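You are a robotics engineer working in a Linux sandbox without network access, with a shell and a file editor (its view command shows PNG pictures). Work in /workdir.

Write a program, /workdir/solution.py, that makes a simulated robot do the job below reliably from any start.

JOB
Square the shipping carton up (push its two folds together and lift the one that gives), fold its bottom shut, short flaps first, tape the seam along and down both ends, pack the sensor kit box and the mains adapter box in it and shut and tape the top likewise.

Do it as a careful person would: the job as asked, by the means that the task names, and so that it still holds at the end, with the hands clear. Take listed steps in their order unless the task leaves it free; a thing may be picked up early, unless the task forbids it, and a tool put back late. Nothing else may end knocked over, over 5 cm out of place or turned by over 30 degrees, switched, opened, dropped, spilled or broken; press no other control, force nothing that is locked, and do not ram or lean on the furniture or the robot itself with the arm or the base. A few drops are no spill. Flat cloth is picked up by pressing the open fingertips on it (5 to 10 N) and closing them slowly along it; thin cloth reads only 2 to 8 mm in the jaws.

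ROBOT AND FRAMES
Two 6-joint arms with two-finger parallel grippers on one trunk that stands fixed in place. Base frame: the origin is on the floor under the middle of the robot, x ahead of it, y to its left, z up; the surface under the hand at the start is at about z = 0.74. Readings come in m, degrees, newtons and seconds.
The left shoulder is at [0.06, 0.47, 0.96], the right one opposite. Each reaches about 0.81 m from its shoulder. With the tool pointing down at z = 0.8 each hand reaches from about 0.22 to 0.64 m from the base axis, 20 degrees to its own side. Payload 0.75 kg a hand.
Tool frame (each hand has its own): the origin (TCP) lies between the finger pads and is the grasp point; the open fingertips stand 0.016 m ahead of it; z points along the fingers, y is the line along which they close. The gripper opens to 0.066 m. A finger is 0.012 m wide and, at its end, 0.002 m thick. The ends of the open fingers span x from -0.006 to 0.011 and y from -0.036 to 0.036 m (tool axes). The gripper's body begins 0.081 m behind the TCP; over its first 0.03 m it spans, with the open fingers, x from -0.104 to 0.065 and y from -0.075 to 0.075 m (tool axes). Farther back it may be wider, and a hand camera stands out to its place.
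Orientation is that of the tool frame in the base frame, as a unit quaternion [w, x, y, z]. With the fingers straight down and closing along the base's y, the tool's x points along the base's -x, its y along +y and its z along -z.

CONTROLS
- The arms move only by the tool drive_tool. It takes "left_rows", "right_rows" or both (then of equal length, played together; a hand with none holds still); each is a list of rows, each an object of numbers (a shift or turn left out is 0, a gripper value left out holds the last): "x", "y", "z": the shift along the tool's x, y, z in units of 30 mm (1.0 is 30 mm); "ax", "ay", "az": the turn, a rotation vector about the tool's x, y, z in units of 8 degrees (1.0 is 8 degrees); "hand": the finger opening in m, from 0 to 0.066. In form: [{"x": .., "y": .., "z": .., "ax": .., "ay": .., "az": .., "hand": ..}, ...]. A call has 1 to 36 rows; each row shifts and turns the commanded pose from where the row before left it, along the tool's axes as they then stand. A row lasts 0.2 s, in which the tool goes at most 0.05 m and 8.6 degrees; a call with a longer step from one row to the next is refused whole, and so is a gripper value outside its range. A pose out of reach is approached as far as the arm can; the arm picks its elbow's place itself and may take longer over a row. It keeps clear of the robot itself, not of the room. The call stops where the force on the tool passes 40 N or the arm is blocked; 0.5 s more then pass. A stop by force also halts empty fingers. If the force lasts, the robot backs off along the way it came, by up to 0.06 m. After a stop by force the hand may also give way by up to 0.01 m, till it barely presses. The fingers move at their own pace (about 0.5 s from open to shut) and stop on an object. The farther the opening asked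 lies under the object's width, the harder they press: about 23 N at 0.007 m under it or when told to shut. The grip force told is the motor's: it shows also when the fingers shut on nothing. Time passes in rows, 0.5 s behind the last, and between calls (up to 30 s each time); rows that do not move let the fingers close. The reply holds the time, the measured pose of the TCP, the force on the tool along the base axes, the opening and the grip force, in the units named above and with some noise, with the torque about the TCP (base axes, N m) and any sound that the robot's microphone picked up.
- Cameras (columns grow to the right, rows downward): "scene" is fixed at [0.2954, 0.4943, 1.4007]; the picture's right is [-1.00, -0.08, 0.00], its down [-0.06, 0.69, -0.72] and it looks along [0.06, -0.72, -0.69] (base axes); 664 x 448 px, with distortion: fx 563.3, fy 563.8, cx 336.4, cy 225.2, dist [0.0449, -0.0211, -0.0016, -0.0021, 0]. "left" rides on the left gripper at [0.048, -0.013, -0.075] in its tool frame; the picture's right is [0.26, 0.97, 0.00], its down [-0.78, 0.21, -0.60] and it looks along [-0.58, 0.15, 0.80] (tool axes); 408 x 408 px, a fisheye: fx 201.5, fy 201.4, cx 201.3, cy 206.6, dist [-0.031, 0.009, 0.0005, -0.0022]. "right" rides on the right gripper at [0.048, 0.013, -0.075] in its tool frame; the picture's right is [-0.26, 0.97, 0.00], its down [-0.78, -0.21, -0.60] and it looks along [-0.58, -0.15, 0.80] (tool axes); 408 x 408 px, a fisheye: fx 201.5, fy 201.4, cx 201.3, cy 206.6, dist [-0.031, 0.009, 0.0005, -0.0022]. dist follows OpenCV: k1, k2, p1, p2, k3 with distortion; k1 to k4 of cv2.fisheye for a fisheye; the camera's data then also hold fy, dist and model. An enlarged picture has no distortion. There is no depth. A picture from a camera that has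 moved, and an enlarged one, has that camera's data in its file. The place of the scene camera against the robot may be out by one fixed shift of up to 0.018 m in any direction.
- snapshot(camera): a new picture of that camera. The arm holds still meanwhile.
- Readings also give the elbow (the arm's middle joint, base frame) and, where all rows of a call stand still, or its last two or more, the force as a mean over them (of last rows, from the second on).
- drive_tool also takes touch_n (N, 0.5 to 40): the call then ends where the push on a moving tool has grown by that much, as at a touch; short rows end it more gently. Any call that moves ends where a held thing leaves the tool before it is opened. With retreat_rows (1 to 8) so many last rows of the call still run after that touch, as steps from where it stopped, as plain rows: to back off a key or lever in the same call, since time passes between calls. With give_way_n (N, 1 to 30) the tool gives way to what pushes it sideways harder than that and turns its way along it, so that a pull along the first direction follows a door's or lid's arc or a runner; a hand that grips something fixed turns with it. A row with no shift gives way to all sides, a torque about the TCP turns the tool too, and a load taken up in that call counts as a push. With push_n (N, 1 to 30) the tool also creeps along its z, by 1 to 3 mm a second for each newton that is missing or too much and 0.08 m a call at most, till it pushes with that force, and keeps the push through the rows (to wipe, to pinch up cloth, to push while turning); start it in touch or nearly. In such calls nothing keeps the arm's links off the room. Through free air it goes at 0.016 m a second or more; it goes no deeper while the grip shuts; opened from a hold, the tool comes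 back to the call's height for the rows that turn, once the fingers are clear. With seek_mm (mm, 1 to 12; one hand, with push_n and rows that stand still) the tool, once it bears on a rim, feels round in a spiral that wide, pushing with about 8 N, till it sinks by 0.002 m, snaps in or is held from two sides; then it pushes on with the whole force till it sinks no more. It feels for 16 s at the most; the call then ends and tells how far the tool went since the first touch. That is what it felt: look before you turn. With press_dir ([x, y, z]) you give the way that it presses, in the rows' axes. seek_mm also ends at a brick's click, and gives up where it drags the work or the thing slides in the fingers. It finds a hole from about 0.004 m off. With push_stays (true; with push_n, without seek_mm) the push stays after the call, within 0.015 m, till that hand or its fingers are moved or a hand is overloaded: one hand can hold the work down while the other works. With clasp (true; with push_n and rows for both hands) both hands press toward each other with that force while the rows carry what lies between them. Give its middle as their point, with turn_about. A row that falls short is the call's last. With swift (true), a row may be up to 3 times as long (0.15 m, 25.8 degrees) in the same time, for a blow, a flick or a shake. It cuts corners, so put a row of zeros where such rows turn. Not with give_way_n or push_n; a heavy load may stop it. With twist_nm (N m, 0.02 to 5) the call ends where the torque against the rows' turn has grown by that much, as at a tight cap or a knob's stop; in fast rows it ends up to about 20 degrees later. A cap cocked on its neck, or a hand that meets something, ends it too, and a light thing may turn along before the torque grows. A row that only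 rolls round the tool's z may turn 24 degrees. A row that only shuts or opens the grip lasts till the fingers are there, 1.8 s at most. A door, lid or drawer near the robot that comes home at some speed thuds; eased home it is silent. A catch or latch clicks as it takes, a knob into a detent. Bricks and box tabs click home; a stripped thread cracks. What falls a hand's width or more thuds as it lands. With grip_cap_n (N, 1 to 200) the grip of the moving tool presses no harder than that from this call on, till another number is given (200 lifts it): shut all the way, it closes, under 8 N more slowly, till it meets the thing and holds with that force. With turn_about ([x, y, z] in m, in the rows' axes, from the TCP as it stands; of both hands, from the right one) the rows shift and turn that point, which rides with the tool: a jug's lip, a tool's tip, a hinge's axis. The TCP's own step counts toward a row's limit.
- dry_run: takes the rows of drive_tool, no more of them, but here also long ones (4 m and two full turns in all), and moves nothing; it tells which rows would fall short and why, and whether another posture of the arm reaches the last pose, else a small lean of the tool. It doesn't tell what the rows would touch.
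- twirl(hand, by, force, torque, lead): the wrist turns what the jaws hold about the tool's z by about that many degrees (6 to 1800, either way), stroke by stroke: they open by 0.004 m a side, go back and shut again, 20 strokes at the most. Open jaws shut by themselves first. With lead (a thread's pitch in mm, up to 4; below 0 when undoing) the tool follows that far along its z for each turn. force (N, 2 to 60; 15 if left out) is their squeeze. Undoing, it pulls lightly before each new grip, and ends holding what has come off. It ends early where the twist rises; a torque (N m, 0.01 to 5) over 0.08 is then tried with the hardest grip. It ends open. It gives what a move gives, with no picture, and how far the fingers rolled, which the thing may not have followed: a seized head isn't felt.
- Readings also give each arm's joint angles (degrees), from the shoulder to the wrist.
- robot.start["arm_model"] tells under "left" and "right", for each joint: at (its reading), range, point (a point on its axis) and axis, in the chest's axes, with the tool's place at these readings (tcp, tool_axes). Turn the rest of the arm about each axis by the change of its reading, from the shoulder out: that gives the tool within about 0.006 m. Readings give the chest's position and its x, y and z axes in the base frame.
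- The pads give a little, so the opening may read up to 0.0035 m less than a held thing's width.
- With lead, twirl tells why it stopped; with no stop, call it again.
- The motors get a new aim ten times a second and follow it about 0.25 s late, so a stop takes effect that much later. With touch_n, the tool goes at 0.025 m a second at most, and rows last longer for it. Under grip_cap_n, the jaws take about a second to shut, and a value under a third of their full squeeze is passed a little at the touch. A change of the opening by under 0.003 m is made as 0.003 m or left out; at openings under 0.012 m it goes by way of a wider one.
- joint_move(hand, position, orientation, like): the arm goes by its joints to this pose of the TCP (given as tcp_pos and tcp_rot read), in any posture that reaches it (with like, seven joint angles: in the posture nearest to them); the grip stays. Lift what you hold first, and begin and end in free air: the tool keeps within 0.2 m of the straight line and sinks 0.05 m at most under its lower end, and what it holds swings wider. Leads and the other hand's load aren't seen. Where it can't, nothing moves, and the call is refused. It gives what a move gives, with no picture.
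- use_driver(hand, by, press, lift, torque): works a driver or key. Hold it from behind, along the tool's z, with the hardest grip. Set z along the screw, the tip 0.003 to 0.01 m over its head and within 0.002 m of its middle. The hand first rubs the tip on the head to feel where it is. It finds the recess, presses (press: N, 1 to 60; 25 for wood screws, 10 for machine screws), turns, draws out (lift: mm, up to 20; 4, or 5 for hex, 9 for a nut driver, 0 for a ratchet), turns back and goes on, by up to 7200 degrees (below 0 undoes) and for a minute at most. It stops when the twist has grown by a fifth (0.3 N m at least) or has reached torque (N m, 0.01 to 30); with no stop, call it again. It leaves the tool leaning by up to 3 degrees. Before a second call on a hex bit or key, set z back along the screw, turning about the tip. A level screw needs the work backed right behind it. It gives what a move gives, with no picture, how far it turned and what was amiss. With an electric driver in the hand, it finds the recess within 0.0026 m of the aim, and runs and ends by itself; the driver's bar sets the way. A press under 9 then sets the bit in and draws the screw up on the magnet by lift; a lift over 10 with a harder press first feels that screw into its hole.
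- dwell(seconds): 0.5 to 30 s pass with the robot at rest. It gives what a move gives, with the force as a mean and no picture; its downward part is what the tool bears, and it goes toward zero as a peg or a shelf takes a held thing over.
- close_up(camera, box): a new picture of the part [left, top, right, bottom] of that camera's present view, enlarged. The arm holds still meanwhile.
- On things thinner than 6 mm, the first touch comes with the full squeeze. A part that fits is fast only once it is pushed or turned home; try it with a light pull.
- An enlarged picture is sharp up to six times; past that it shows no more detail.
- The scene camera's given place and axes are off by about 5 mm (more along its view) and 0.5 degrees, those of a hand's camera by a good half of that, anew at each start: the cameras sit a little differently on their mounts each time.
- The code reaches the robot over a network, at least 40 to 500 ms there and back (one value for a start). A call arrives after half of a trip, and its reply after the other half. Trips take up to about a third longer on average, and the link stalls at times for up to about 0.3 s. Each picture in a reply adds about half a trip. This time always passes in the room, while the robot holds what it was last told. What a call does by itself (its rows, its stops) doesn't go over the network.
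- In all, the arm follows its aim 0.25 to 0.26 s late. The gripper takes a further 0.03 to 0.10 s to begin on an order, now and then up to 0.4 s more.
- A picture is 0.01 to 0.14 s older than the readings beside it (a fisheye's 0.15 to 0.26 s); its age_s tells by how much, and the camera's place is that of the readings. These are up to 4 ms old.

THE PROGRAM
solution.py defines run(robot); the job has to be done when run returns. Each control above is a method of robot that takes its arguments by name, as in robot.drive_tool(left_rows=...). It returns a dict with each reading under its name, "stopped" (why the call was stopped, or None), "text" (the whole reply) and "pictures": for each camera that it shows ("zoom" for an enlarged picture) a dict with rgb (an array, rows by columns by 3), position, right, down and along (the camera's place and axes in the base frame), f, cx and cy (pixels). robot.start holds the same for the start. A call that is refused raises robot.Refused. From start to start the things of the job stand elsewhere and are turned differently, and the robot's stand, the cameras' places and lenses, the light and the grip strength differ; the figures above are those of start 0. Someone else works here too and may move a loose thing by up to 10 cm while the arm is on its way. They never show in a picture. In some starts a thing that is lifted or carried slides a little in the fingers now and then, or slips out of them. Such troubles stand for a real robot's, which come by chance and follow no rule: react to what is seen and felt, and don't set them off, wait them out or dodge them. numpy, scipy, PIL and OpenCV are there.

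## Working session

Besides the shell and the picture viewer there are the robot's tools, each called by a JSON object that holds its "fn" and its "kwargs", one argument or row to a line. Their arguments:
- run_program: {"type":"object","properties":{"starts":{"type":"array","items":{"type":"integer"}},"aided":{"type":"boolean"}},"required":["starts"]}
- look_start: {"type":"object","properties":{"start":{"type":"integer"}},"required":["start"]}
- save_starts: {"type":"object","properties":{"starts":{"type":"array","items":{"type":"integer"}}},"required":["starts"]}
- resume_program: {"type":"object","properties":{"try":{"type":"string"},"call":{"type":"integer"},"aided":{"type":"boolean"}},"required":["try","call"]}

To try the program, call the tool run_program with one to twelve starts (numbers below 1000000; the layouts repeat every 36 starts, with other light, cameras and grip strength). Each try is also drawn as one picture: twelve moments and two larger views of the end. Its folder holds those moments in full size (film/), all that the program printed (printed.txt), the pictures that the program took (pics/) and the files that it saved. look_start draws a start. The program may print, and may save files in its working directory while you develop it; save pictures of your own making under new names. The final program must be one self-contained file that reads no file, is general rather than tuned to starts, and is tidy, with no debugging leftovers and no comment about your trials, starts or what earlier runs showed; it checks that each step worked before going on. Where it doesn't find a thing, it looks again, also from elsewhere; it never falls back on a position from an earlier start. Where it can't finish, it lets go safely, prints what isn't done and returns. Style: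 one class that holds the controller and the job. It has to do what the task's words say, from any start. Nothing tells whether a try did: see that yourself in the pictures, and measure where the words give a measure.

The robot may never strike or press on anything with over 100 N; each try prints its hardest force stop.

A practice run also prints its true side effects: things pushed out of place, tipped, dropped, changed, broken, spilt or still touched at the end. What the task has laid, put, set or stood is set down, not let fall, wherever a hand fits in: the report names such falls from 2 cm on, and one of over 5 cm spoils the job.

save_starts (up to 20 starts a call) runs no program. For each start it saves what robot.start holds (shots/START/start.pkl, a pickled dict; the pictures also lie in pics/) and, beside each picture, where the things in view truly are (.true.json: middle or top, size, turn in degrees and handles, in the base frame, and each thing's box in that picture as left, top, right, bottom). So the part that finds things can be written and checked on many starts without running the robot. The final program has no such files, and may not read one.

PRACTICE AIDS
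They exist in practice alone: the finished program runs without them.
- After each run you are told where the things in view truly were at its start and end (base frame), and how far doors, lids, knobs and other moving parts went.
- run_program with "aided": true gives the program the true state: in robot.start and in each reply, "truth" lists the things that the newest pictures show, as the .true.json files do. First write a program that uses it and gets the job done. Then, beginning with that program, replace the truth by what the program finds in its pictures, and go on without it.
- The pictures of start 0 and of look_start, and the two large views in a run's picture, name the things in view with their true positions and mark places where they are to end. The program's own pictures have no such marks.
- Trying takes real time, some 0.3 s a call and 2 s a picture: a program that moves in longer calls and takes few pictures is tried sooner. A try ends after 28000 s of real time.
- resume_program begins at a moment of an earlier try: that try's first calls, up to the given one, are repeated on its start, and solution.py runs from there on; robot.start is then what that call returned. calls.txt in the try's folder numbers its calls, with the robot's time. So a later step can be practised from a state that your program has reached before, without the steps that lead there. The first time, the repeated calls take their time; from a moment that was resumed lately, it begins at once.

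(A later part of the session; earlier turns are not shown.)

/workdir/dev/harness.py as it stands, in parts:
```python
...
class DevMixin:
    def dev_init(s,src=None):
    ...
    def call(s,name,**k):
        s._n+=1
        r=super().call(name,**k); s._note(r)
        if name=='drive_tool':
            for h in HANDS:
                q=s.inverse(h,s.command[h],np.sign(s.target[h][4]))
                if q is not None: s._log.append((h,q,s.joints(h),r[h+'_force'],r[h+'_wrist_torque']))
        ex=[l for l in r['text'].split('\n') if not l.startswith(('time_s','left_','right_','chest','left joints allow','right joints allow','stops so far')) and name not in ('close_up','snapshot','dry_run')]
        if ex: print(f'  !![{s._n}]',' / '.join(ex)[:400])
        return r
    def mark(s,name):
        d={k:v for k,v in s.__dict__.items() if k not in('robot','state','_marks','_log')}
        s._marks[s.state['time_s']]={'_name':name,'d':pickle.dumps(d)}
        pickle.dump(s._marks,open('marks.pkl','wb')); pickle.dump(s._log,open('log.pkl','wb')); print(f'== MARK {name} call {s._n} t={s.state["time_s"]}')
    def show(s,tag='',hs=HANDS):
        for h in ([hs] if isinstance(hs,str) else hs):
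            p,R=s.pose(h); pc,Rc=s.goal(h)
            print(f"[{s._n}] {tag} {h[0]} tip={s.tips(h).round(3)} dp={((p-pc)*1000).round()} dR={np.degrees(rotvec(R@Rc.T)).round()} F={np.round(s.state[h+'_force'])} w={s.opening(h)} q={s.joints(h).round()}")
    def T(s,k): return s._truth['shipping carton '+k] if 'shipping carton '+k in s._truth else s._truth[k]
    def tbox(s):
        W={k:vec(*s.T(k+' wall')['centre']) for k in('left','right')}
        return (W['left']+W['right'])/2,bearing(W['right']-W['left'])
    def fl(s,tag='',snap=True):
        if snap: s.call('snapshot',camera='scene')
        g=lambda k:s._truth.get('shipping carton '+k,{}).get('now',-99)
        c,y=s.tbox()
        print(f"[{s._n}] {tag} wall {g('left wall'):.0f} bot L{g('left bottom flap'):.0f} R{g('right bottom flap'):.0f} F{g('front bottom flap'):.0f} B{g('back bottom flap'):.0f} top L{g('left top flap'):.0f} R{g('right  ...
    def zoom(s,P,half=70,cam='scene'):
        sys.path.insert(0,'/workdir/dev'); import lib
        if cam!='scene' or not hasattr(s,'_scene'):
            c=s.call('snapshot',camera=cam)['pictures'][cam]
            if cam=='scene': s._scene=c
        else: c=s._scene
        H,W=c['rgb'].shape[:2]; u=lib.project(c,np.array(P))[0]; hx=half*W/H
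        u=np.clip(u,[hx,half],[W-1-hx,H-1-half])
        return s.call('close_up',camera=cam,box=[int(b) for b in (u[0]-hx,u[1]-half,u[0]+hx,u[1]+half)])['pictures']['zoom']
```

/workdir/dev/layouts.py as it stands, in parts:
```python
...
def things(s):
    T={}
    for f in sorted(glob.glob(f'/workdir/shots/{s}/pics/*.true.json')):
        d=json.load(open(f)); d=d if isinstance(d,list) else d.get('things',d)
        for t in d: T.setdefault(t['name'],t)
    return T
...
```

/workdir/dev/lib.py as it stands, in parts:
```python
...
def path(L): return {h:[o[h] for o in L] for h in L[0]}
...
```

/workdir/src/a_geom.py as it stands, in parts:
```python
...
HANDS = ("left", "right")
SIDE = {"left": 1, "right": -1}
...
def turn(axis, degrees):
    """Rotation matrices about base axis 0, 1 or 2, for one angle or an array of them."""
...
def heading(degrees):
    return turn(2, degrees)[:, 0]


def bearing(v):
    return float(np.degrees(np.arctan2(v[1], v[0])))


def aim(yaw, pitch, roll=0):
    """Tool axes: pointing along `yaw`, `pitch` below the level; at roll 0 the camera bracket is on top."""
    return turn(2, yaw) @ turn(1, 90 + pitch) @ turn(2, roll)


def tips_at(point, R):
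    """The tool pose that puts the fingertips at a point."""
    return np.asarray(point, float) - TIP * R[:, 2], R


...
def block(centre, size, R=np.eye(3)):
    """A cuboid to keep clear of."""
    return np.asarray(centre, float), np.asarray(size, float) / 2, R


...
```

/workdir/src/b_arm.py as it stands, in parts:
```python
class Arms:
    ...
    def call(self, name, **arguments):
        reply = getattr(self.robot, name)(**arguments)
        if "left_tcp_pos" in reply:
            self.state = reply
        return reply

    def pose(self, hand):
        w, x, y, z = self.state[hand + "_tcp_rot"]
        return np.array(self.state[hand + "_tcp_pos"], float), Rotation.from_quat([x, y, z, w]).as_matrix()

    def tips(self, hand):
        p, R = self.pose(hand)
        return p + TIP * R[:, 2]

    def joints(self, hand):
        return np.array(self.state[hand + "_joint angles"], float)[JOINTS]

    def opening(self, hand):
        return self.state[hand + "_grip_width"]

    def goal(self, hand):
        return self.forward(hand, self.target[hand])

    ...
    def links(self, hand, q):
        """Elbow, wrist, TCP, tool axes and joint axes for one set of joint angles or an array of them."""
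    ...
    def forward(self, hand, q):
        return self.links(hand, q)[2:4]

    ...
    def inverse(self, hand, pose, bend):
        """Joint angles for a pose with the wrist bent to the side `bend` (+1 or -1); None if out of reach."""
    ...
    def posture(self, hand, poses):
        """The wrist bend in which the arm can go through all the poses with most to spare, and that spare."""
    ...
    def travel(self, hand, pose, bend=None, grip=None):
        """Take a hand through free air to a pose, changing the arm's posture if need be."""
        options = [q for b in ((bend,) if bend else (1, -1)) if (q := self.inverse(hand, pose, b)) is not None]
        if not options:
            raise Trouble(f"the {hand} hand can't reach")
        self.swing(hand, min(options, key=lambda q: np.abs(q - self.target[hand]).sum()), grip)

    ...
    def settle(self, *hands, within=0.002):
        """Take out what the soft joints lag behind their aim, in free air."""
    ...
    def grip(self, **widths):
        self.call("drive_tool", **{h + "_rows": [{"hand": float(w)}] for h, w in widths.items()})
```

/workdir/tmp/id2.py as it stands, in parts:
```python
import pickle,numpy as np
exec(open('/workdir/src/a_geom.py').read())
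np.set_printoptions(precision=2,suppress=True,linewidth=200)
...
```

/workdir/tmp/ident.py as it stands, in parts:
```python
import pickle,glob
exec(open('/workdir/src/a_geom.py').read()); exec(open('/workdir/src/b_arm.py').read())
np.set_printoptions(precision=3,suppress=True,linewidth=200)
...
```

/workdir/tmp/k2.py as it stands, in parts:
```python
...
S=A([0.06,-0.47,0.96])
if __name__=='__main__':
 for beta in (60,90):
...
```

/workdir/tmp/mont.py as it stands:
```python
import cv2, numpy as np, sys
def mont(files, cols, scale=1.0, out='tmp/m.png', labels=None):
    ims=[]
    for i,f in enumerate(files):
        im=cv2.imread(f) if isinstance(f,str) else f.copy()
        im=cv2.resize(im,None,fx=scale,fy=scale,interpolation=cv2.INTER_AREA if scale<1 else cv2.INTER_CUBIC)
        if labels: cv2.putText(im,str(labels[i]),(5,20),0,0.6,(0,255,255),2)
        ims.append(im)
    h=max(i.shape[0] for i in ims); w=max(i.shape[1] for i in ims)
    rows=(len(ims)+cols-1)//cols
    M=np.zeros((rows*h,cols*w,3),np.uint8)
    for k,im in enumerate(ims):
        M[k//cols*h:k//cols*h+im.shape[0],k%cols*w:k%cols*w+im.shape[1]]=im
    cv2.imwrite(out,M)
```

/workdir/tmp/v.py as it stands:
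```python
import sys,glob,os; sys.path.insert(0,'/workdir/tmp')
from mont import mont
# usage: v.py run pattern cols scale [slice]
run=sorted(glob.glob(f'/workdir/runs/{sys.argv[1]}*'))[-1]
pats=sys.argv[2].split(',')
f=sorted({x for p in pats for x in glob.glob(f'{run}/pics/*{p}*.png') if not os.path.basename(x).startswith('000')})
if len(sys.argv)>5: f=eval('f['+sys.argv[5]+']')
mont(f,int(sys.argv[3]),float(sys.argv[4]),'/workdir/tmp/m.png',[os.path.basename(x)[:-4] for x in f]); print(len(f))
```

```bash
cd /workdir; cat runs/022_start9/printed.txt | tail -8 | cut -c1-250; cat > solution.py <<'E'
for f in ('src/a_geom','src/b_arm','dev/harness'): exec(open(f'/workdir/{f}.py').read())
class D(DevMixin,Arms): pass
def run(robot):
    d=D(robot); d.dev_init('022'); d.fl(); d.show()
    c,yaw=d.tbox(); c[2]=0.9125
    t=heading(yaw+180); w=np.cross(Z,t)   # t toward left; w toward robot
    d.solids['carton']=block((c[0],c[1],0.866),(0.215,0.155,0.252),turn(2,yaw))
    R={'left':aim(yaw+10,25),'right':aim(yaw+180,25)}
    P=lambda r,phi,out=0: {h:tips_at(c+SIDE[h]*t*(0.109+out-r*np.sin(np.radians(phi)))+Z*(0.002+r*np.cos(np.radians(phi))),R[h]) for h in HANDS}
    for h in HANDS:
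        b=d.posture(h,[P(0.06,0,0.04)[h],P(0.06,45)[h],P(0.06,80)[h]]); print(h,b)
        d.travel(h,P(0.06,0,0.04)[h],b[0])
    d.settle(*HANDS); d.grip(left=0,right=0); d.mark('pre')
    def rep():
        d.call('dwell',seconds=1); d.call('snapshot',camera='scene')
        print(' '.join(f"{h[0]} ang={d.T(h+' bottom flap')['now']:5.1f} F={np.round(vec(*d.state[h+'_force'])@np.column_stack([SIDE[h]*t,w,Z]),1)} dp={((d.pose(h)[0]-d.goal(h)[0])@np.column_stack([SIDE[h]*t,w,Z])*1000).round()}" for h in HANDS),d.T('left wall')['now'])
    d.go(0.008,**P(0.06,0,0.012)); rep()
    for a in (0,5,10,15,20,27,35,45,55,65,75,65,55,45,35,25):
        d.go(0.006,**P(0.06,a)); rep()
    d.mark('end')
E
cat > tmp/fitk.py <<'E'
import pickle,glob,sys
for f in ('src/a_geom','src/b_arm'): exec(open(f'/workdir/{f}.py').read())
np.set_printoptions(precision=2,suppress=True,linewidth=200)
class Rb: start=pickle.load(open('/workdir/shots/0/start.pkl','rb'))
a=Arms(Rb); E=[];T=[]
for r in sys.argv[1:]:
  for f in glob.glob(f'runs/{r}*/log.pkl'):
    for h,qc,qm,F,M in pickle.load(open(f,'rb')):
        el,wr,tcp,R,ax=a.links(h,qm); piv=np.array([a.shoulder[h]]*2+[el]+[wr]*3)
        E.append(np.radians(qm-qc)); T.append(np.cross(ax,tcp-piv)@F+np.array(ax)@M)
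E=np.array(E);T=np.array(T); ok=np.abs(E).max(1)<0.2; E=E[ok];T=T[ok]
for j in range(6):
    c=np.polyfit(E[:,j],T[:,j],1); print(j,c,'sd e',np.degrees(E[:,j].std()).round(2),'res',np.std(np.polyval(c,E[:,j])-T[:,j]).round(2),'sd t',T[:,j].std().round(2),len(E))
E
```

```text
[4] open l tip=[0.3993 0.115  0.8505] dp=[-1. -5. -4.] dR=[-0.  1. -0.] F=[ 3. -2. -5.] w=0.05 q=[ 22.  45. 113. -69. -82.  22.]
[4] open r tip=[ 0.3925 -0.2363  0.8544] dp=[-7. 24. -1.] dR=[1. 1. 2.] F=[ 4.  1. -4.] w=0.0502 q=[  3.  43. 119. -88. -90.  18.]
lw=91 rw=91 ltf=0 rtf=0 lbf=0 rbf=-0 bw=89 btf=-1 bbf=0 ftf=2 fbf=1 | c=[0.29, -0.042, 0.866] yaw=-101.0 tilt=90
lw=91 rw=91 ltf=0 rtf=0 lbf=0 rbf=-0 bw=89 btf=-1 bbf=0 ftf=2 fbf=1 | c=[0.29, -0.042, 0.866] yaw=-101.0 tilt=90
[9] sync l tip=[0.3967 0.1605 0.9696] dp=[ -3.   0. -10.] dR=[ 1.  1. -0.] F=[-1. -0. -1.] w=0.0 q=[  20.   10.  113. -109.  -59.   69.]
[9] sync r tip=[ 0.3954 -0.2593  0.9734] dp=[-4.  1. -7.] dR=[-0.  1.  0.] F=[-4. -0. -1.] w=0.0 q=[   4.    6.  118. -114.  -71.   62.]
lw=91 rw=91 ltf=0 rtf=0 lbf=0 rbf=-0 bw=89 btf=-1 bbf=0 ftf=2 fbf=1 | c=[0.29, -0.042, 0.866] yaw=-101.0 tilt=90
{'left': array([0.386, 0.048, 0.866]), 'right': array([ 0.344, -0.161,  0.866]), 'back': array([ 0.441, -0.071,  0.866])}
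```

{"fn": "resume_program", "kwargs": {
  "try": "022_start9",
  "call": 53,
  "aided": true
}}

```text
start 9: the program ran to its end; ended at 213 s after 56 calls; force stops 0; side effects: none; picture: runs/031_start9/film.png
truly, at the start (base frame, m): sensor kit box middle [0.631, 0.087, 0.76], turned 86.0 degrees; shipping carton inside top [0.406, -0.058, 0.818], turned -90.0 degrees; mains adapter box middle [0.5, 0.184, 0.76], turned 149.0 degrees; shipping carton back bottom flap middle [0.36, -0.208, 0.751], turned to 0.0 degrees (shut 90.0, open 0.0); shipping carton left bottom flap middle [0.366, -0.028, 0.748], turned to 0.0 degrees (shut 90.0, open 0.0); shipping carton front bottom flap middle [0.361, -0.058, 0.742], turned to 0.0 degrees (shut 90.0, open 0.0); blue patch lead middle [0.363, 0.322, 0.743]; shipping carton right bottom flap middle [0.364, -0.238, 0.744], turned to -0.0 degrees (shut 90.0, open 0.0); shipping carton back wall middle [0.449, -0.209, 0.751], turned to 178.0 degrees (shut 90.0, open 0.0); shipping carton left wall middle [0.45, -0.029, 0.748], turned to 2.0 degrees (shut 90.0, open 0.0); blue patch plug middle [0.472, 0.298, 0.746], turned -90.0 degrees; shipping carton right wall middle [0.449, -0.239, 0.744], turned to 2.0 degrees (shut 90.0, open 0.0); blue patch plug middle [0.472, 0.346, 0.746], turned -90.0 degrees; shipping carton left top flap middle [0.535, -0.029, 0.748], turned to 0.0 degrees (shut 90.0, open 0.0); shipping carton back top flap middle [0.538, -0.209, 0.751], turned to 0.0 degrees (shut 90.0, open 0.0); shipping carton front top flap middle [0.539, -0.059, 0.742], turned to 0.0 degrees (shut 90.0, open 0.0)
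truly, at the end (base frame, m): shipping carton middle [0.291, -0.041, 0.866], turned -101.0 degrees; sensor kit box middle [0.646, 0.088, 0.76], turned 95.0 degrees; shipping carton inside top [0.366, -0.056, 0.911], turned -101.0 degrees; mains adapter box middle [0.523, 0.164, 0.76], turned 153.0 degrees; shipping carton left bottom flap middle [0.382, 0.024, 0.942], turned to 41.5 degrees (shut 90.0, open 0.0); shipping carton right bottom flap middle [0.35, -0.135, 0.941], turned to 43.3 degrees (shut 90.0, open 0.0); shipping carton left wall middle [0.387, 0.049, 0.866], turned to 90.0 degrees (shut 90.0, open 0.0); shipping carton right wall middle [0.346, -0.161, 0.866], turned to 90.0 degrees (shut 90.0, open 0.0); shipping carton front bottom flap middle [0.292, -0.041, 0.955], turned to 0.9 degrees (shut 90.0, open 0.0); shipping carton back bottom flap middle [0.442, -0.071, 0.955], turned to 0.0 degrees (shut 90.0, open 0.0); shipping carton back wall middle [0.442, -0.071, 0.866], turned to 90.0 degrees (shut 90.0, open 0.0); shipping carton left top flap middle [0.387, 0.049, 0.782], turned to 0.0 degrees (shut 90.0, open 0.0); shipping carton right top flap middle [0.345, -0.16, 0.782], turned to 0.4 degrees (shut 90.0, open 0.0); shipping carton front top flap middle [0.292, -0.041, 0.778], turned to 0.8 degrees (shut 90.0, open 0.0); shipping carton back top flap middle [0.442, -0.071, 0.778], turned to -0.3 degrees (shut 90.0, open 0.0); blue patch plug middle [0.472, 0.298, 0.746], turned -90.0 degrees
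truly, parts that move: shipping carton back bottom flap turns from 90 (shut) to 0 (open) degrees: 0 at the start, 0 to 0 on the way, 0 at the end; shipping carton left bottom flap turns from 90 (shut) to 0 (open) degrees: 0 at the start, 0 to 75.8 on the way, 41.5 at the end; shipping carton front bottom flap turns from 90 (shut) to 0 (open) degrees: 0 at the start, 0 to 0.9 on the way, 0.9 at the end; shipping carton right bottom flap turns from 90 (shut) to 0 (open) degrees: -0 at the start, -0 to 77.7 on the way, 43.3 at the end; shipping carton back wall turns from 90 (shut) to 0 (open) degrees: 178 at the start, 89.4 to 178 on the way, 90 at the end; shipping carton left wall turns from 90 (shut) to 0 (open) degrees: 2 at the start, 2 to 90.6 on the way, 90 at the end; shipping carton right wall turns from 90 (shut) to 0 (open) degrees: 2 at the start, 2 to 90.6 on the way, 90 at the end; shipping carton left top flap turns from 90 (shut) to 0 (open) degrees: 0 at the start, 0 to 0 on the way, 0 at the end
[1]  wall 91 bot L0 R-0 F1 B0 top L0 R0 F-99 B-1 c=[ 0.365 -0.056  0.866] yaw=-101 tilt=90
[1]  l tip=[0.397 0.161 0.97 ] dp=[-0. -0.  0.] dR=[-0. -0.  0.] F=[ 0.  0. -1.] w=0.0 q=[  20.   10.  113. -109.  -59.   69.]
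[1]  r tip=[ 0.396 -0.259  0.973] dp=[ 0.  0. -0.] dR=[ 0. -0. -0.] F=[-4. -0.  0.] w=0.0 q=[   4.    6.  118. -114.  -71.   62.]
left (1, np.float64(35.942391034627164))
right (1, np.float64(34.2379546625702))
== MARK pre call 5 t=145.2
l ang=  0.0 F=[ 2.3  4.7 -0.1] dp=[ 0. -0. -3.] r ang= -0.0 F=[1.9 2.7 0.7] dp=[-0. -0. -2.] 90.6
l ang=  1.1 F=[3.5 5.  1.7] dp=[ 1. -0. -3.] r ang=  1.4 F=[ 3.3  3.  -0.1] dp=[ 0. -2. -3.] 90.4
l ang=  3.6 F=[ 3.9  4.9 -0.2] dp=[ 4. -2. -3.] r ang=  5.2 F=[3.8 2.9 0.4] dp=[ 1. -1. -4.] 90.3
l ang=  7.2 F=[4.9 4.7 0.8] dp=[ 5. -4. -3.] r ang=  9.1 F=[6.6 3.5 0.4] dp=[ 1. -3. -3.] 90.1
l ang= 10.3 F=[5.2 3.3 1.4] dp=[ 7. -6. -3.] r ang= 13.2 F=[6.6 2.5 1.7] dp=[ 2. -4. -3.] 90.1
l ang= 13.2 F=[5.9 4.1 0.9] dp=[ 9. -7. -3.] r ang= 17.7 F=[6.7 1.4 2.3] dp=[ 2. -4. -3.] 90.1
l ang= 18.7 F=[7.  5.1 2.6] dp=[10. -9. -1.] r ang= 24.5 F=[6.4 1.3 2.2] dp=[ 2. -4. -3.] 90.1
l ang= 25.9 F=[6.9 3.6 2.2] dp=[ 11. -10.  -2.] r ang= 33.1 F=[6.7 1.9 2.5] dp=[ 3. -5. -2.] 90.1
l ang= 37.6 F=[5.7 3.9 3.1] dp=[ 11. -10.  -0.] r ang= 44.3 F=[7.2 2.4 3.9] dp=[ 3. -5. -1.] 90.1
l ang= 50.0 F=[6.1 3.1 4.2] dp=[ 10. -10.   1.] r ang= 56.7 F=[6.9 1.7 2.8] dp=[ 2. -5. -1.] 90.1
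l ang= 62.7 F=[6.2 3.7 3.4] dp=[  9. -10.   1.] r ang= 68.8 F=[6.2 1.3 2.8] dp=[ 1. -5. -1.] 90.1
l ang= 75.8 F=[3.  3.5 3.7] dp=[ 1. -3.  2.] r ang= 77.7 F=[3.4 2.1 4.1] dp=[-1. -2.  2.] 90.1
l ang= 67.8 F=[-1.2 -1.9 -0.6] dp=[ 0. -2. -0.] r ang= 67.9 F=[-2.2 -1.5 -2.2] dp=[-3. -0.  1.] 90.0
l ang= 58.7 F=[-2.5 -4.6 -1.1] dp=[ 1. -1. -2.] r ang= 58.3 F=[-2.4 -1.7 -1.1] dp=[-1.  1. -1.] 90.0
l ang= 49.9 F=[-2.8 -4.4 -1.9] dp=[ 0.  1. -5.] r ang= 47.6 F=[-4.  -2.2 -1.6] dp=[-1.  1. -2.] 90.0
l ang= 41.5 F=[-4.  -4.2 -1.6] dp=[-0.  1. -6.] r ang= 43.3 F=[-3.6 -2.7 -1.8] dp=[-1.  2. -2.] 90.0
l ang= 41.5 F=[-3.3 -4.3 -3.1] dp=[-0.  1. -6.] r ang= 43.3 F=[-3.2 -2.5 -1.7] dp=[-1.  3. -2.] 90.0
== MARK end call 56 t=212.2
```

```bash
cd /workdir; cat runs/031*/printed.txt | cut -c1-200; python3 tmp/fitk.py 030 031 027
```

```text
[1]  wall 91 bot L0 R-0 F1 B0 top L0 R0 F-99 B-1 c=[ 0.365 -0.056  0.866] yaw=-101 tilt=90
[1]  l tip=[0.397 0.161 0.97 ] dp=[-0. -0.  0.] dR=[-0. -0.  0.] F=[ 0.  0. -1.] w=0.0 q=[  20.   10.  113. -109.  -59.   69.]
[1]  r tip=[ 0.396 -0.259  0.973] dp=[ 0.  0. -0.] dR=[ 0. -0. -0.] F=[-4. -0.  0.] w=0.0 q=[   4.    6.  118. -114.  -71.   62.]
left (1, np.float64(35.942391034627164))
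right (1, np.float64(34.2379546625702))
== MARK pre call 5 t=145.2
l ang=  0.0 F=[ 2.3  4.7 -0.1] dp=[ 0. -0. -3.] r ang= -0.0 F=[1.9 2.7 0.7] dp=[-0. -0. -2.] 90.6
l ang=  1.1 F=[3.5 5.  1.7] dp=[ 1. -0. -3.] r ang=  1.4 F=[ 3.3  3.  -0.1] dp=[ 0. -2. -3.] 90.4
l ang=  3.6 F=[ 3.9  4.9 -0.2] dp=[ 4. -2. -3.] r ang=  5.2 F=[3.8 2.9 0.4] dp=[ 1. -1. -4.] 90.3
l ang=  7.2 F=[4.9 4.7 0.8] dp=[ 5. -4. -3.] r ang=  9.1 F=[6.6 3.5 0.4] dp=[ 1. -3. -3.] 90.1
l ang= 10.3 F=[5.2 3.3 1.4] dp=[ 7. -6. -3.] r ang= 13.2 F=[6.6 2.5 1.7] dp=[ 2. -4. -3.] 90.1
l ang= 13.2 F=[5.9 4.1 0.9] dp=[ 9. -7. -3.] r ang= 17.7 F=[6.7 1.4 2.3] dp=[ 2. -4. -3.] 90.1
l ang= 18.7 F=[7.  5.1 2.6] dp=[10. -9. -1.] r ang= 24.5 F=[6.4 1.3 2.2] dp=[ 2. -4. -3.] 90.1
l ang= 25.9 F=[6.9 3.6 2.2] dp=[ 11. -10.  -2.] r ang= 33.1 F=[6.7 1.9 2.5] dp=[ 3. -5. -2.] 90.1
l ang= 37.6 F=[5.7 3.9 3.1] dp=[ 11. -10.  -0.] r ang= 44.3 F=[7.2 2.4 3.9] dp=[ 3. -5. -1.] 90.1
l ang= 50.0 F=[6.1 3.1 4.2] dp=[ 10. -10.   1.] r ang= 56.7 F=[6.9 1.7 2.8] dp=[ 2. -5. -1.] 90.1
l ang= 62.7 F=[6.2 3.7 3.4] dp=[  9. -10.   1.] r ang= 68.8 F=[6.2 1.3 2.8] dp=[ 1. -5. -1.] 90.1
l ang= 75.8 F=[3.  3.5 3.7] dp=[ 1. -3.  2.] r ang= 77.7 F=[3.4 2.1 4.1] dp=[-1. -2.  2.] 90.1
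l ang= 67.8 F=[-1.2 -1.9 -0.6] dp=[ 0. -2. -0.] r ang= 67.9 F=[-2.2 -1.5 -2.2] dp=[-3. -0.  1.] 90.0
l ang= 58.7 F=[-2.5 -4.6 -1.1] dp=[ 1. -1. -2.] r ang= 58.3 F=[-2.4 -1.7 -1.1] dp=[-1.  1. -1.] 90.0
l ang= 49.9 F=[-2.8 -4.4 -1.9] dp=[ 0.  1. -5.] r ang= 47.6 F=[-4.  -2.2 -1.6] dp=[-1.  1. -2.] 90.0
l ang= 41.5 F=[-4.  -4.2 -1.6] dp=[-0.  1. -6.] r ang= 43.3 F=[-3.6 -2.7 -1.8] dp=[-1.  2. -2.] 90.0
l ang= 41.5 F=[-3.3 -4.3 -3.1] dp=[-0.  1. -6.] r ang= 43.3 F=[-3.2 -2.5 -1.7] dp=[-1.  3. -2.] 90.0
== MARK end call 56 t=212.2
0 [30.16 -0.07] sd e 0.64 res 0.45 sd t 0.56 108
1 [166.18  -2.9 ] sd e 0.84 res 1.26 sd t 2.76 108
2 [167.95  -1.76] sd e 0.67 res 0.74 sd t 2.11 108
3 [39.98  0.22] sd e 0.37 res 0.39 sd t 0.47 108
4 [54.12  0.06] sd e 0.29 res 0.51 sd t 0.58 108
5 [10.83 -0.03] sd e 0.48 res 0.12 sd t 0.15 108
```

```bash
cd /workdir; tail -3 runs/030*/calls.txt; sed -i 's/STIFFNESS = np.array(.*/STIFFNESS = np.array([45.0, 230, 200, 60, 45, 10.5])/' src/a_geom.py; cat > solution.py <<'E'
for f in ('src/a_geom','src/b_arm','dev/harness'): exec(open(f'/workdir/{f}.py').read())
class D(DevMixin,Arms): pass
def run(robot):
    d=D(robot); d.dev_init('030'); d.fl(); d.show()
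    c,yaw=d.tbox(); c[2]=0.9125
    t=heading(yaw+180); w=np.cross(Z,t)   # t toward left; w toward robot
    d.solids['carton']=block((c[0],c[1],0.866),(0.215,0.155,0.252),turn(2,yaw))
    d.go(**{h:tips_at(d.tips(h)+Z*0.05+SIDE[h]*t*0.05,d.goal(h)[1]) for h in HANDS})
    RL=aim(yaw,45); L=lambda a,z: tips_at(c+t*0.05+w*a+Z*z,RL)
    b=d.posture('left',[L(0.11,0.06),L(0.06,0.06),L(0.02,0.01)]); print(b)
    d.travel('left',L(0.115,0.06),b[0])
    RR=aim(bearing(-w),90); P=lambda z: tips_at(c-w*0.03+Z*z,RR)
    d.travel('right',P(0.1),1); d.go(right=P(0.04)); d.settle(*HANDS); d.go(0.01,right=P(0.018)); d.settle('right'); d.show('in'); d.fl(); d.mark('in')
    d.grip(right=0.066); d.show('open','right'); d.fl(); d.zoom(c,90); d.call('snapshot',camera='right')
    for z in (0.01,0.002,-0.005,-0.01):
        d.go(0.005,right=P(z)); d.show(z,'right'); d.fl()
    d.zoom(c,90); d.call('snapshot',camera='right'); d.mark('held')
    for a,z in ((0.075,0.06),(0.06,0.06),(0.045,0.055),(0.03,0.04),(0.02,0.02),(0.02,0.005)):
        d.go(0.008,left=L(a,z)); d.show(a); d.fl()
    d.zoom(c,90)
    d.grip(right=0.03); d.go(right=P(0.1)); d.fl('right out')
    d.go(0.01,left=[L(0.02,0.04),L(0.05,0.09)]); d.fl('left out'); d.zoom(c,90); d.mark('end')
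E
```

```text
95 262.6 s drive_tool
96 264.3 s drive_tool
97 264.8 s snapshot
```

{"fn": "resume_program", "kwargs": {
  "try": "030_start9",
  "call": 97,
  "aided": true
}}

```text
start 9: the program crashed; ended at 275 s after 3 calls; force stops 0; side effects: none; picture: runs/032_start9/film.png
truly, at the start (base frame, m): sensor kit box middle [0.631, 0.087, 0.76], turned 86.0 degrees; shipping carton inside top [0.406, -0.058, 0.818], turned -90.0 degrees; mains adapter box middle [0.5, 0.184, 0.76], turned 149.0 degrees; shipping carton back bottom flap middle [0.36, -0.208, 0.751], turned to 0.0 degrees (shut 90.0, open 0.0); shipping carton left bottom flap middle [0.366, -0.028, 0.748], turned to 0.0 degrees (shut 90.0, open 0.0); shipping carton front bottom flap middle [0.361, -0.058, 0.742], turned to 0.0 degrees (shut 90.0, open 0.0); blue patch lead middle [0.363, 0.322, 0.743]; shipping carton right bottom flap middle [0.364, -0.238, 0.744], turned to -0.0 degrees (shut 90.0, open 0.0); shipping carton back wall middle [0.449, -0.209, 0.751], turned to 178.0 degrees (shut 90.0, open 0.0); shipping carton left wall middle [0.45, -0.029, 0.748], turned to 2.0 degrees (shut 90.0, open 0.0); blue patch plug middle [0.472, 0.298, 0.746], turned -90.0 degrees; shipping carton right wall middle [0.449, -0.239, 0.744], turned to 2.0 degrees (shut 90.0, open 0.0); blue patch plug middle [0.472, 0.346, 0.746], turned -90.0 degrees; shipping carton left top flap middle [0.535, -0.029, 0.748], turned to 0.0 degrees (shut 90.0, open 0.0); shipping carton back top flap middle [0.538, -0.209, 0.751], turned to 0.0 degrees (shut 90.0, open 0.0); shipping carton front top flap middle [0.539, -0.059, 0.742], turned to 0.0 degrees (shut 90.0, open 0.0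)
truly, at the end (base frame, m): shipping carton middle [0.309, -0.031, 0.866], turned -103.0 degrees; sensor kit box middle [0.646, 0.088, 0.76], turned 95.0 degrees; shipping carton inside top [0.383, -0.048, 0.911], turned -103.0 degrees; mains adapter box middle [0.523, 0.164, 0.76], turned 153.0 degrees; shipping carton front bottom flap middle [0.308, -0.031, 0.955], turned to -1.5 degrees (shut 90.0, open 0.0); shipping carton right bottom flap middle [0.368, -0.12, 0.925], turned to 71.5 degrees (shut 90.0, open 0.0); shipping carton left bottom flap middle [0.397, 0.018, 0.925], turned to 71.5 degrees (shut 90.0, open 0.0); shipping carton right wall middle [0.359, -0.155, 0.866], turned to 87.5 degrees (shut 90.0, open 0.0); shipping carton back bottom flap middle [0.458, -0.071, 0.955], turned to -1.2 degrees (shut 90.0, open 0.0); shipping carton left wall middle [0.407, 0.053, 0.866], turned to 87.5 degrees (shut 90.0, open 0.0); shipping carton back wall middle [0.457, -0.071, 0.866], turned to 92.5 degrees (shut 90.0, open 0.0); shipping carton front top flap middle [0.309, -0.031, 0.778], turned to 1.1 degrees (shut 90.0, open 0.0); shipping carton right top flap middle [0.359, -0.155, 0.782], turned to 0.4 degrees (shut 90.0, open 0.0); shipping carton left top flap middle [0.407, 0.053, 0.782], turned to 0.0 degrees (shut 90.0, open 0.0); shipping carton back top flap middle [0.456, -0.071, 0.778], turned to 1.6 degrees (shut 90.0, open 0.0); blue patch lead middle [0.363, 0.322, 0.743]
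truly, parts that move: shipping carton back bottom flap turns from 90 (shut) to 0 (open) degrees: 0 at the start, -3.4 to 0 on the way, -1.2 at the end; shipping carton left bottom flap turns from 90 (shut) to 0 (open) degrees: 0 at the start, 0 to 123.9 on the way, 71.5 at the end; shipping carton front bottom flap turns from 90 (shut) to 0 (open) degrees: 0 at the start, -2.4 to 0 on the way, -1.5 at the end; shipping carton right bottom flap turns from 90 (shut) to 0 (open) degrees: -0 at the start, -0 to 123.4 on the way, 71.5 at the end; shipping carton back wall turns from 90 (shut) to 0 (open) degrees: 178 at the start, 92.2 to 178 on the way, 92.5 at the end; shipping carton left wall turns from 90 (shut) to 0 (open) degrees: 2 at the start, 2 to 87.8 on the way, 87.5 at the end; shipping carton right wall turns from 90 (shut) to 0 (open) degrees: 2 at the start, 2 to 87.8 on the way, 87.5 at the end; shipping carton left top flap turns from 90 (shut) to 0 (open) degrees: 0 at the start, 0 to 0 on the way, 0 at the end
restored end 264.3 264.8
[31]  wall 88 bot L72 R72 F-2 B-1 top L0 R0 F1 B2 c=[ 0.383 -0.051  0.866] yaw=-103 tilt=90
[31]  l tip=[0.383 0.011 0.935] dp=[ -1.   2. -12.] dR=[ 1.  1. -0.] F=[ 0.  0. -3.] w=0.0 q=[  41.   29.   81. -134.  -58.  100.]
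[31]  r tip=[ 0.353 -0.117  0.941] dp=[-2. -1. -6.] dR=[-1.  1.  0.] F=[ 0.  0. -3.] w=0.0 q=[  38.    5.  116. -128.  -36.  102.]
(1, np.float64(39.05033538323983))
Traceback (most recent call last):
  File "solution.py", line 13, in run
    d.travel('right',P(0.1),1); d.go(right=P(0.04)); d.settle(*HANDS); d.go(0.01,right=P(0.018)); d.settle('right'); d.show('in'); d.fl(); d.mark('in')
    ~~~~~~~~^^^^^^^^^^^^^^^^^^
  File "<string>", line 232, in travel
<run_path>.Trouble: the right hand can't reach
```

```bash
cd /workdir; cat > dev/offline.py <<'E'
# dry check of solution.py with a perfectly tracking stand-in: offline.py RUN MARK  |  offline.py start N
import sys,glob,pickle,os,numpy as np
from scipy.spatial.transform import Rotation
os.makedirs('/tmp/off',exist_ok=True); os.chdir('/tmp/off')
G={'__name__':'sol'}; exec(open('/workdir/solution.py').read(),G)
Arms=G.get('Arms') or G['Packer']; HANDS=G['HANDS']
S0=pickle.load(open('/workdir/shots/0/start.pkl','rb'))
class Fake:
    Refused=RuntimeError
    def __init__(s):
        s.start=S0; s.a=Arms.__new__(Arms); s.a.shoulder={h:np.array([0.06,0.47*G['SIDE'][h],0.96]) for h in HANDS}
        if sys.argv[1]=='start':
            sys.path.insert(0,'/workdir/dev'); import layouts
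            st=pickle.load(open(f'/workdir/shots/{sys.argv[2]}/start.pkl','rb')); s.t=0; s.truth=list(layouts.things(int(sys.argv[2])).values())
            s.q={h:np.array(st[h+'_joint angles'])[[0,1,3,4,5,6]] for h in HANDS}; s.cmd={h:s.a.forward(h,s.q[h]) for h in HANDS}; s.w={h:0.066 for h in HANDS}
        else:
            M=pickle.load(open(glob.glob(f'/workdir/runs/{sys.argv[1]}*/marks.pkl')[0],'rb')); s.t=[k for k in M if M[k]['_name']==sys.argv[2]][-1]
            d=pickle.loads(M[s.t]['d']); s.q=dict(d['target']); s.cmd=dict(d['command']); s.truth=list(d['_truth'].values()); s.w=d.get('_w',{h:0.0 for h in HANDS})
        s.start=s.reply()
    def reply(s):
        r={'time_s':s.t,'stopped':None,'text':'','truth':s.truth,'pictures':{**S0['pictures'],'zoom':S0['pictures']['scene']}}
        for h in HANDS:
            p,R=s.cmd[h]; x,y,z,w=Rotation.from_matrix(R).as_quat()
            r.update({h+'_tcp_pos':list(p),h+'_tcp_rot':[w,x,y,z],h+'_force':[0,0,0],h+'_wrist_torque':[0,0,0],h+'_grip_width':s.w[h],h+'_gripper_force':0,h+'_joint angles':list(np.insert(s.q[h],2,0))})
        return r
    def drive_tool(s,**k):
        for h in HANDS:
            for row in k.get(h+'_rows',[]):
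                p,R=s.cmd[h]; g=lambda *n:np.array([row.get(i,0) for i in n])
                assert np.linalg.norm(g('x','y','z'))*0.03<=0.05 and np.linalg.norm(g('ax','ay','az'))*8<=8.6
                s.cmd[h]=p+R@g('x','y','z')*0.03,R@Rotation.from_rotvec(np.radians(g('ax','ay','az')*8)).as_matrix(); s.w[h]=row.get('hand',s.w[h])
                o=[q for b in(1,-1) if (q:=s.a.inverse(h,s.cmd[h],b)) is not None]
                if o: s.q[h]=min(o,key=lambda q:np.abs(q-s.q[h]).sum())
        s.t+=0.5+0.2*max(len(k.get(h+'_rows',[])) for h in HANDS); return s.reply()
    def __getattr__(s,n): return lambda **k:s.reply()
G['OFFLINE']=True
G['run'](Fake())
E
sed -i "s/'_marks','_log')}/'_marks','_log')}; d['_w']={h:s.opening(h) for h in HANDS}/" dev/harness.py
sed -i "s/d.travel('right',P(0.1),1); d.go(right=P(0.04));/d.travel('right',tips_at(c+Z*0.1,rotation(np.cross(Z,heading(52))*-0.3)@RR),1); d.go(right=P(0.04));/; s/d.go(right=P(0.1))/d.go(right=P(0.07))/" solution.py; python3 dev/offline.py 030 end | cut -c1-150 | tail -5
```

```text
  !![71] 
[72] right out wall 88 bot L72 R72 F-2 B-1 top L0 R0 F1 B2 c=[ 0.383 -0.051  0.866] yaw=-103 tilt=90
  !![73] 
[74] left out wall 88 bot L72 R72 F-2 B-1 top L0 R0 F1 B2 c=[ 0.383 -0.051  0.866] yaw=-103 tilt=90
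== MARK end call 75 t=299.1999999999999
```

{"fn": "resume_program", "kwargs": {
  "try": "030_start9",
  "call": 97,
  "aided": true
}}

```text
start 9: the program crashed; ended at 319 s after 37 calls; force stops 1, the hardest at 43 N; side effects: pk carton left bottom is still touched; pk carton right bottom is still touched; pk carton front bottom is still touched; picture: runs/033_start9/film.png
truly, at the start (base frame, m): sensor kit box middle [0.631, 0.087, 0.76], turned 86.0 degrees; shipping carton inside top [0.406, -0.058, 0.818], turned -90.0 degrees; mains adapter box middle [0.5, 0.184, 0.76], turned 149.0 degrees; shipping carton back bottom flap middle [0.36, -0.208, 0.751], turned to 0.0 degrees (shut 90.0, open 0.0); shipping carton left bottom flap middle [0.366, -0.028, 0.748], turned to 0.0 degrees (shut 90.0, open 0.0); shipping carton front bottom flap middle [0.361, -0.058, 0.742], turned to 0.0 degrees (shut 90.0, open 0.0); blue patch lead middle [0.363, 0.322, 0.743]; shipping carton right bottom flap middle [0.364, -0.238, 0.744], turned to -0.0 degrees (shut 90.0, open 0.0); shipping carton back wall middle [0.449, -0.209, 0.751], turned to 178.0 degrees (shut 90.0, open 0.0); shipping carton left wall middle [0.45, -0.029, 0.748], turned to 2.0 degrees (shut 90.0, open 0.0); blue patch plug middle [0.472, 0.298, 0.746], turned -90.0 degrees; shipping carton right wall middle [0.449, -0.239, 0.744], turned to 2.0 degrees (shut 90.0, open 0.0); blue patch plug middle [0.472, 0.346, 0.746], turned -90.0 degrees; shipping carton left top flap middle [0.535, -0.029, 0.748], turned to 0.0 degrees (shut 90.0, open 0.0); shipping carton back top flap middle [0.538, -0.209, 0.751], turned to 0.0 degrees (shut 90.0, open 0.0); shipping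 carton front top flap middle [0.539, -0.059, 0.742], turned to 0.0 degrees (shut 90.0, open 0.0)
truly, at the end (base frame, m): shipping carton middle [0.347, -0.063, 0.866], turned -104.0 degrees; sensor kit box middle [0.646, 0.088, 0.76], turned 95.0 degrees; shipping carton inside top [0.422, -0.081, 0.909], turned -104.0 degrees; mains adapter box middle [0.523, 0.164, 0.76], turned 153.0 degrees; shipping carton back bottom flap middle [0.499, -0.099, 0.951], turned to -1.1 degrees (shut 90.0, open 0.0); shipping carton front bottom flap middle [0.355, -0.065, 0.955], turned to 9.5 degrees (shut 90.0, open 0.0); shipping carton right bottom flap middle [0.406, -0.149, 0.921], turned to 75.1 degrees (shut 90.0, open 0.0); shipping carton left bottom flap middle [0.439, -0.012, 0.922], turned to 73.1 degrees (shut 90.0, open 0.0); shipping carton back wall middle [0.496, -0.098, 0.862], turned to 90.0 degrees (shut 90.0, open 0.0); shipping carton right wall middle [0.396, -0.184, 0.864], turned to 90.0 degrees (shut 90.0, open 0.0); shipping carton left wall middle [0.446, 0.023, 0.864], turned to 90.0 degrees (shut 90.0, open 0.0); shipping carton back top flap middle [0.482, -0.095, 0.776], turned to 18.7 degrees (shut 90.0, open 0.0); shipping carton right top flap middle [0.394, -0.183, 0.779], turned to 2.0 degrees (shut 90.0, open 0.0); shipping carton left top flap middle [0.445, 0.026, 0.779], turned to -2.8 degrees (shut 90.0, open 0.0); shipping carton front top flap middle [0.343, -0.062, 0.778], turned to -2.1 degrees (shut 90.0, open 0.0); carton leaflet middle [0.808, -0.044, 0.873], turned -84.0 degrees
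truly, parts that move: shipping carton back bottom flap turns from 90 (shut) to 0 (open) degrees: 0 at the start, -1.2 to 0 on the way, -1.1 at the end; shipping carton left bottom flap turns from 90 (shut) to 0 (open) degrees: 0 at the start, 0 to 77 on the way, 73.1 at the end; shipping carton front bottom flap turns from 90 (shut) to 0 (open) degrees: 0 at the start, -1.5 to 13.8 on the way, 9.5 at the end; shipping carton right bottom flap turns from 90 (shut) to 0 (open) degrees: -0 at the start, -0 to 78.5 on the way, 75.1 at the end; shipping carton back wall turns from 90 (shut) to 0 (open) degrees: 178 at the start, 89.8 to 178 on the way, 90 at the end; shipping carton left wall turns from 90 (shut) to 0 (open) degrees: 2 at the start, 2 to 90.1 on the way, 90 at the end; shipping carton right wall turns from 90 (shut) to 0 (open) degrees: 2 at the start, 2 to 90.1 on the way, 90 at the end; shipping carton left top flap turns from 90 (shut) to 0 (open) degrees: 0 at the start, -5.1 to 0 on the way, -2.8 at the end
8.  6.  1.] w=0.0 q=[ 47.  17.  94.  48.  53. -82.]
[57] 0.075 r tip=[ 0.423 -0.059  0.925] dp=[10. -2. 22.] dR=[ 3. -2. -1.] F=[ 3.  1. 13.] w=0.0583 q=[48. 40. 53.  0. 84. 63.]
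[58]  wall 89 bot L75 R78 F6 B-1 top L0 R0 F-2 B8 c=[ 0.393 -0.054  0.866] yaw=-102 tilt=90
[59] 0.06 l tip=[0.32  0.007 0.973] dp=[-15.  -4.   1.] dR=[ 0.  1. -2.] F=[-10.   8.   1.] w=0.0 q=[ 46.  19.  90.  48.  55. -81.]
[59] 0.06 r tip=[ 0.429 -0.063  0.924] dp=[16. -6. 21.] dR=[ 2. -2. -2.] F=[ 5.  1. 12.] w=0.0581 q=[48. 40. 53.  0. 84. 63.]
[60]  wall 89 bot L76 R78 F8 B-1 top L0 R0 F-2 B12 c=[ 0.398 -0.058  0.866] yaw=-102 tilt=91
[61] 0.045 l tip=[0.329 0.001 0.973] dp=[-21.  -7.   5.] dR=[-0.  1. -2.] F=[-12.   8.   5.] w=0.0 q=[ 46.  21.  87.  48.  56. -81.]
[61] 0.045 r tip=[ 0.434 -0.068  0.923] dp=[ 21. -10.  20.] dR=[ 2. -3. -3.] F=[ 7.  1. 11.] w=0.0578 q=[47. 40. 53. -0. 84. 63.]
[62]  wall 90 bot L76 R78 F11 B-1 top L0 R0 F-2 B16 c=[ 0.403 -0.063  0.865] yaw=-101 tilt=91
[63] 0.03 l tip=[ 0.34  -0.008  0.973] dp=[-24. -12.  20.] dR=[-1.  0. -3.] F=[-18.  13.  14.] w=0.0 q=[ 45.  23.  84.  49.  57. -83.]
[63] 0.03 r tip=[ 0.441 -0.075  0.921] dp=[ 28. -17.  19.] dR=[ 2. -3. -3.] F=[ 7. -3. 12.] w=0.0576 q=[46. 40. 53. -1. 84. 63.]
[64]  wall 90 bot L76 R78 F13 B-1 top L-2 R3 F-1 B19 c=[ 0.41  -0.07   0.865] yaw=-102 tilt=92
[65] 0.02 l tip=[ 0.348 -0.014  0.973] dp=[-26. -15.  39.] dR=[-3. -0. -3.] F=[-22.  18.  25.] w=0.0 q=[ 45.  25.  83.  51.  56. -85.]
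[65] 0.02 r tip=[ 0.447 -0.081  0.921] dp=[ 34. -24.  18.] dR=[ 1. -3. -4.] F=[ 9. -5. 10.] w=0.0574 q=[46. 40. 53. -1. 84. 63.]
[66]  wall 90 bot L77 R78 F14 B-1 top L-5 R3 F-2 B19 c=[ 0.416 -0.076  0.864] yaw=-103 tilt=92
  !![67] stopped in row 2 (left hand): the force on the tool passed its limit at 43 N (the readings are from after the stop); the commanded pose is now the measured one
Traceback (most recent call last):
  File "solution.py", line 19, in run
    d.go(0.008,left=L(a,z)); d.show(a); d.fl()
    ~~~~^^^^^^^^^^^^^^^^^^^
  File "<string>", line 226, in go
  File "<string>", line 212, in play
<run_path>.Trouble: the arm stopped: stopped in row 2 (left hand): the force on the tool passed its limit at 43 N (the readings are from after the stop); the commanded pose is now the measured one
```

```bash
cd /workdir; sed -i 's/if not l.startswith/if l and not l.startswith/' dev/harness.py; head -12 runs/033*/printed.txt | cut -c1-160;  python3 tmp/v.py 033 zoom,right 3 0.8
```

```text
restored end 264.3 264.8
[31]  wall 88 bot L72 R72 F-2 B-1 top L0 R0 F1 B2 c=[ 0.383 -0.051  0.866] yaw=-103 tilt=90
[31]  l tip=[0.383 0.011 0.935] dp=[ -1.   2. -12.] dR=[ 1.  1. -0.] F=[ 0.  0. -3.] w=0.0 q=[  41.   29.   81. -134.  -58.  100.]
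[31]  r tip=[ 0.353 -0.117  0.941] dp=[-2. -1. -6.] dR=[-1.  1.  0.] F=[ 0.  0. -3.] w=0.0 q=[  38.    5.  116. -128.  -36.  102.]
(1, np.float64(39.05033538323983))
[40] in l tip=[0.282 0.023 0.973] dp=[ 0. -0.  0.] dR=[ 0. -0. -0.] F=[ 2. -3. -1.] w=0.0 q=[ 49.  11. 102.  49.  49. -82.]
[40] in r tip=[ 0.412 -0.057  0.931] dp=[-0.  1.  1.] dR=[ 0. -0.  0.] F=[6. 8. 1.] w=0.0 q=[50. 41. 49.  0. 90. 62.]
[41]  wall 88 bot L72 R72 F-2 B-1 top L0 R0 F1 B2 c=[ 0.383 -0.051  0.866] yaw=-103 tilt=90
== MARK in call 41 t=291.8
[42] open r tip=[ 0.413 -0.057  0.937] dp=[0. 0. 6.] dR=[ 1. -1.  0.] F=[5. 7. 2.] w=0.0655 q=[50. 40. 49.  0. 90. 62.]
[43]  wall 88 bot L67 R67 F-2 B-1 top L0 R0 F1 B2 c=[ 0.383 -0.051  0.866] yaw=-102 tilt=90
[47] 0.01 r tip=[ 0.413 -0.057  0.935] dp=[ 0.  1. 12.] dR=[ 1. -1.  0.] F=[4. 7. 8.] w=0.064 q=[50. 40. 51.  0. 88. 62.]
4
```

View /workdir/tmp/m.png

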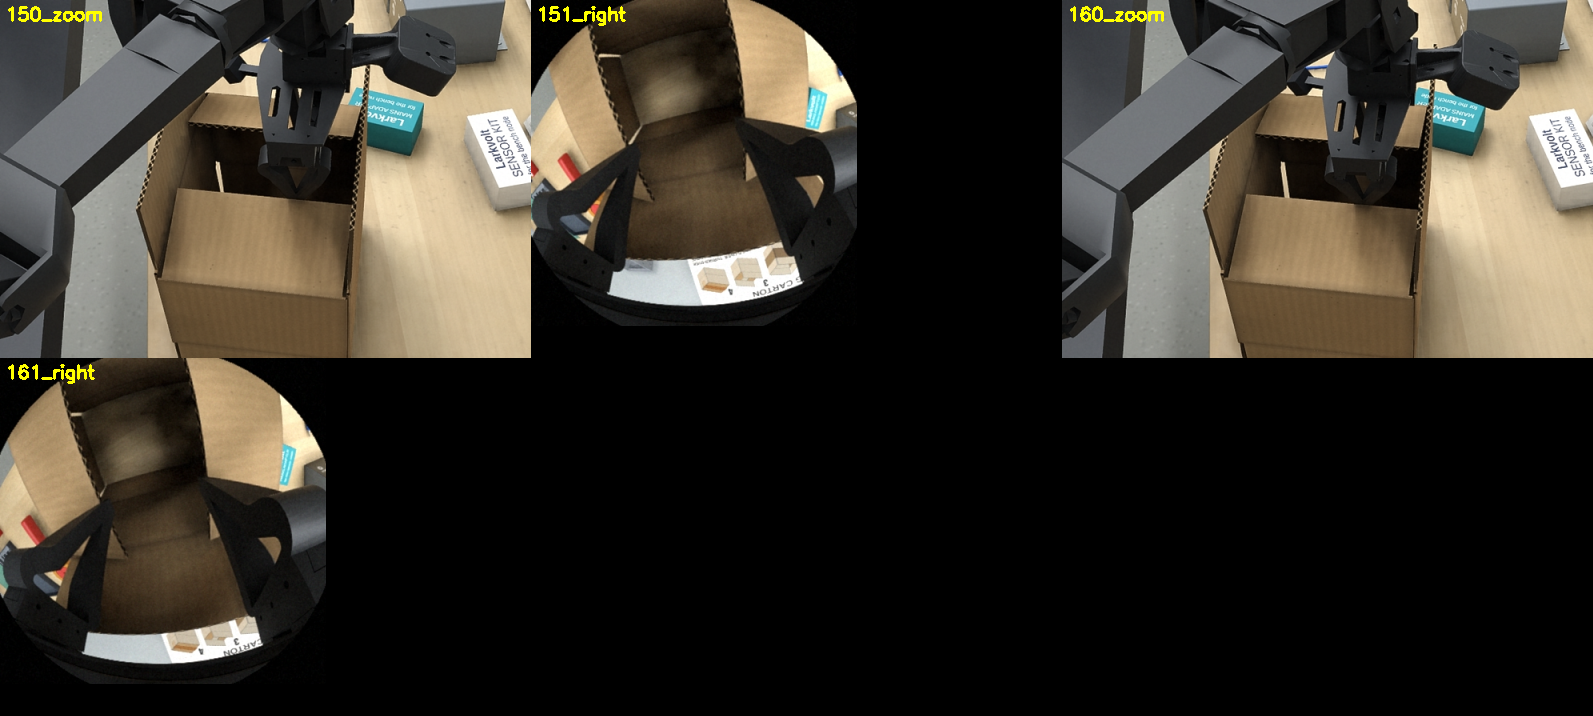

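```bash
cd /workdir; python3 - <<'E'
s=open('dev/harness.py').read()
s=s.replace('''    _n=0
''','''            C=[l.split() for l in open(glob.glob(f'/workdir/runs/{src}*/calls.txt')[0]) if l[0].isdigit()]
            s._n=max(int(l[0]) for l in C if float(l[1])<=s.robot.start['time_s']+0.05)
    _n=0
''')
open('dev/harness.py','w').write(s)
E
grep -n "29[01]\.\|292" runs/033*/calls.txt; cat runs/023*/solution.py | grep -n "aim" | cut -c1-200
cat > solution.py <<'E'
for f in ('src/a_geom','src/b_arm','dev/harness'): exec(open(f'/workdir/{f}.py').read())
class D(DevMixin,Arms): pass
def run(robot):
    d=D(robot); d.dev_init('033'); d.fl(); d.show()
    c,yaw=d.tbox(); c[2]=0.9125
    t=heading(yaw+180); w=np.cross(Z,t)   # t toward left; w toward robot
    RL=aim(yaw,45); L=lambda a,z: tips_at(c+t*0.05+w*a+Z*z,RL)
    RR=aim(bearing(-w),90); P=lambda z: tips_at(c-w*0.03+Z*z,RR)
    d.call('drive_tool',right_rows=[{'hand':0.066}],grip_cap_n=7); d.show('open','right'); d.fl(); print(d.state['right_gripper_force'])
    for z in (0.01,0.002,-0.005,-0.01):
        d.go(0.005,right=P(z)); d.show(z,'right'); d.fl();print(d.state['right_gripper_force'])
    d.mark('held')
    if d.T('left bottom flap')['now']<84:
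        for wd in (0.057,0.054):
            d.grip(right=wd); d.call('dwell',seconds=0.5); d.show(wd,'right'); d.fl();print(d.state['right_gripper_force'])
    d.zoom(c,90)
    if d.T('left bottom flap')['now']<84 and 'OFFLINE' not in globals(): return
    d.mark('held2')
    for a,z in ((0.075,0.06),(0.06,0.06),(0.045,0.055),(0.03,0.04),(0.02,0.02),(0.02,0.005)):
        d.go(0.008,left=L(a,z),right=P(-0.01),push={'left':-w*4*(z>0.03),'right':w*3*(z>0.03)}); d.show(a); d.fl()
        if np.linalg.norm(d.state['left_force'])>25: return
    d.zoom(c,90)
    d.grip(right=0.03); d.go(right=P(0.05)); d.fl('right out')
    d.go(0.01,left=[L(0.02,0.04),L(0.05,0.09)]); d.fl('left out'); d.zoom(c,90); d.mark('end')
E
python3 dev/offline.py 033 in | tail -1
```

```text
106:106 290.5 s drive_tool
107:107 291.8 s drive_tool
108:108 292.2 s snapshot
9:            n=s*u; o[h]=tip(c-n*0.107+r*(np.sin(f)*n+np.cos(f)*Z)+off*(-np.cos(f)*n+np.sin(f)*Z),aim(-90*s-11,el))
== MARK end call 145 t=308.1999999999999
```

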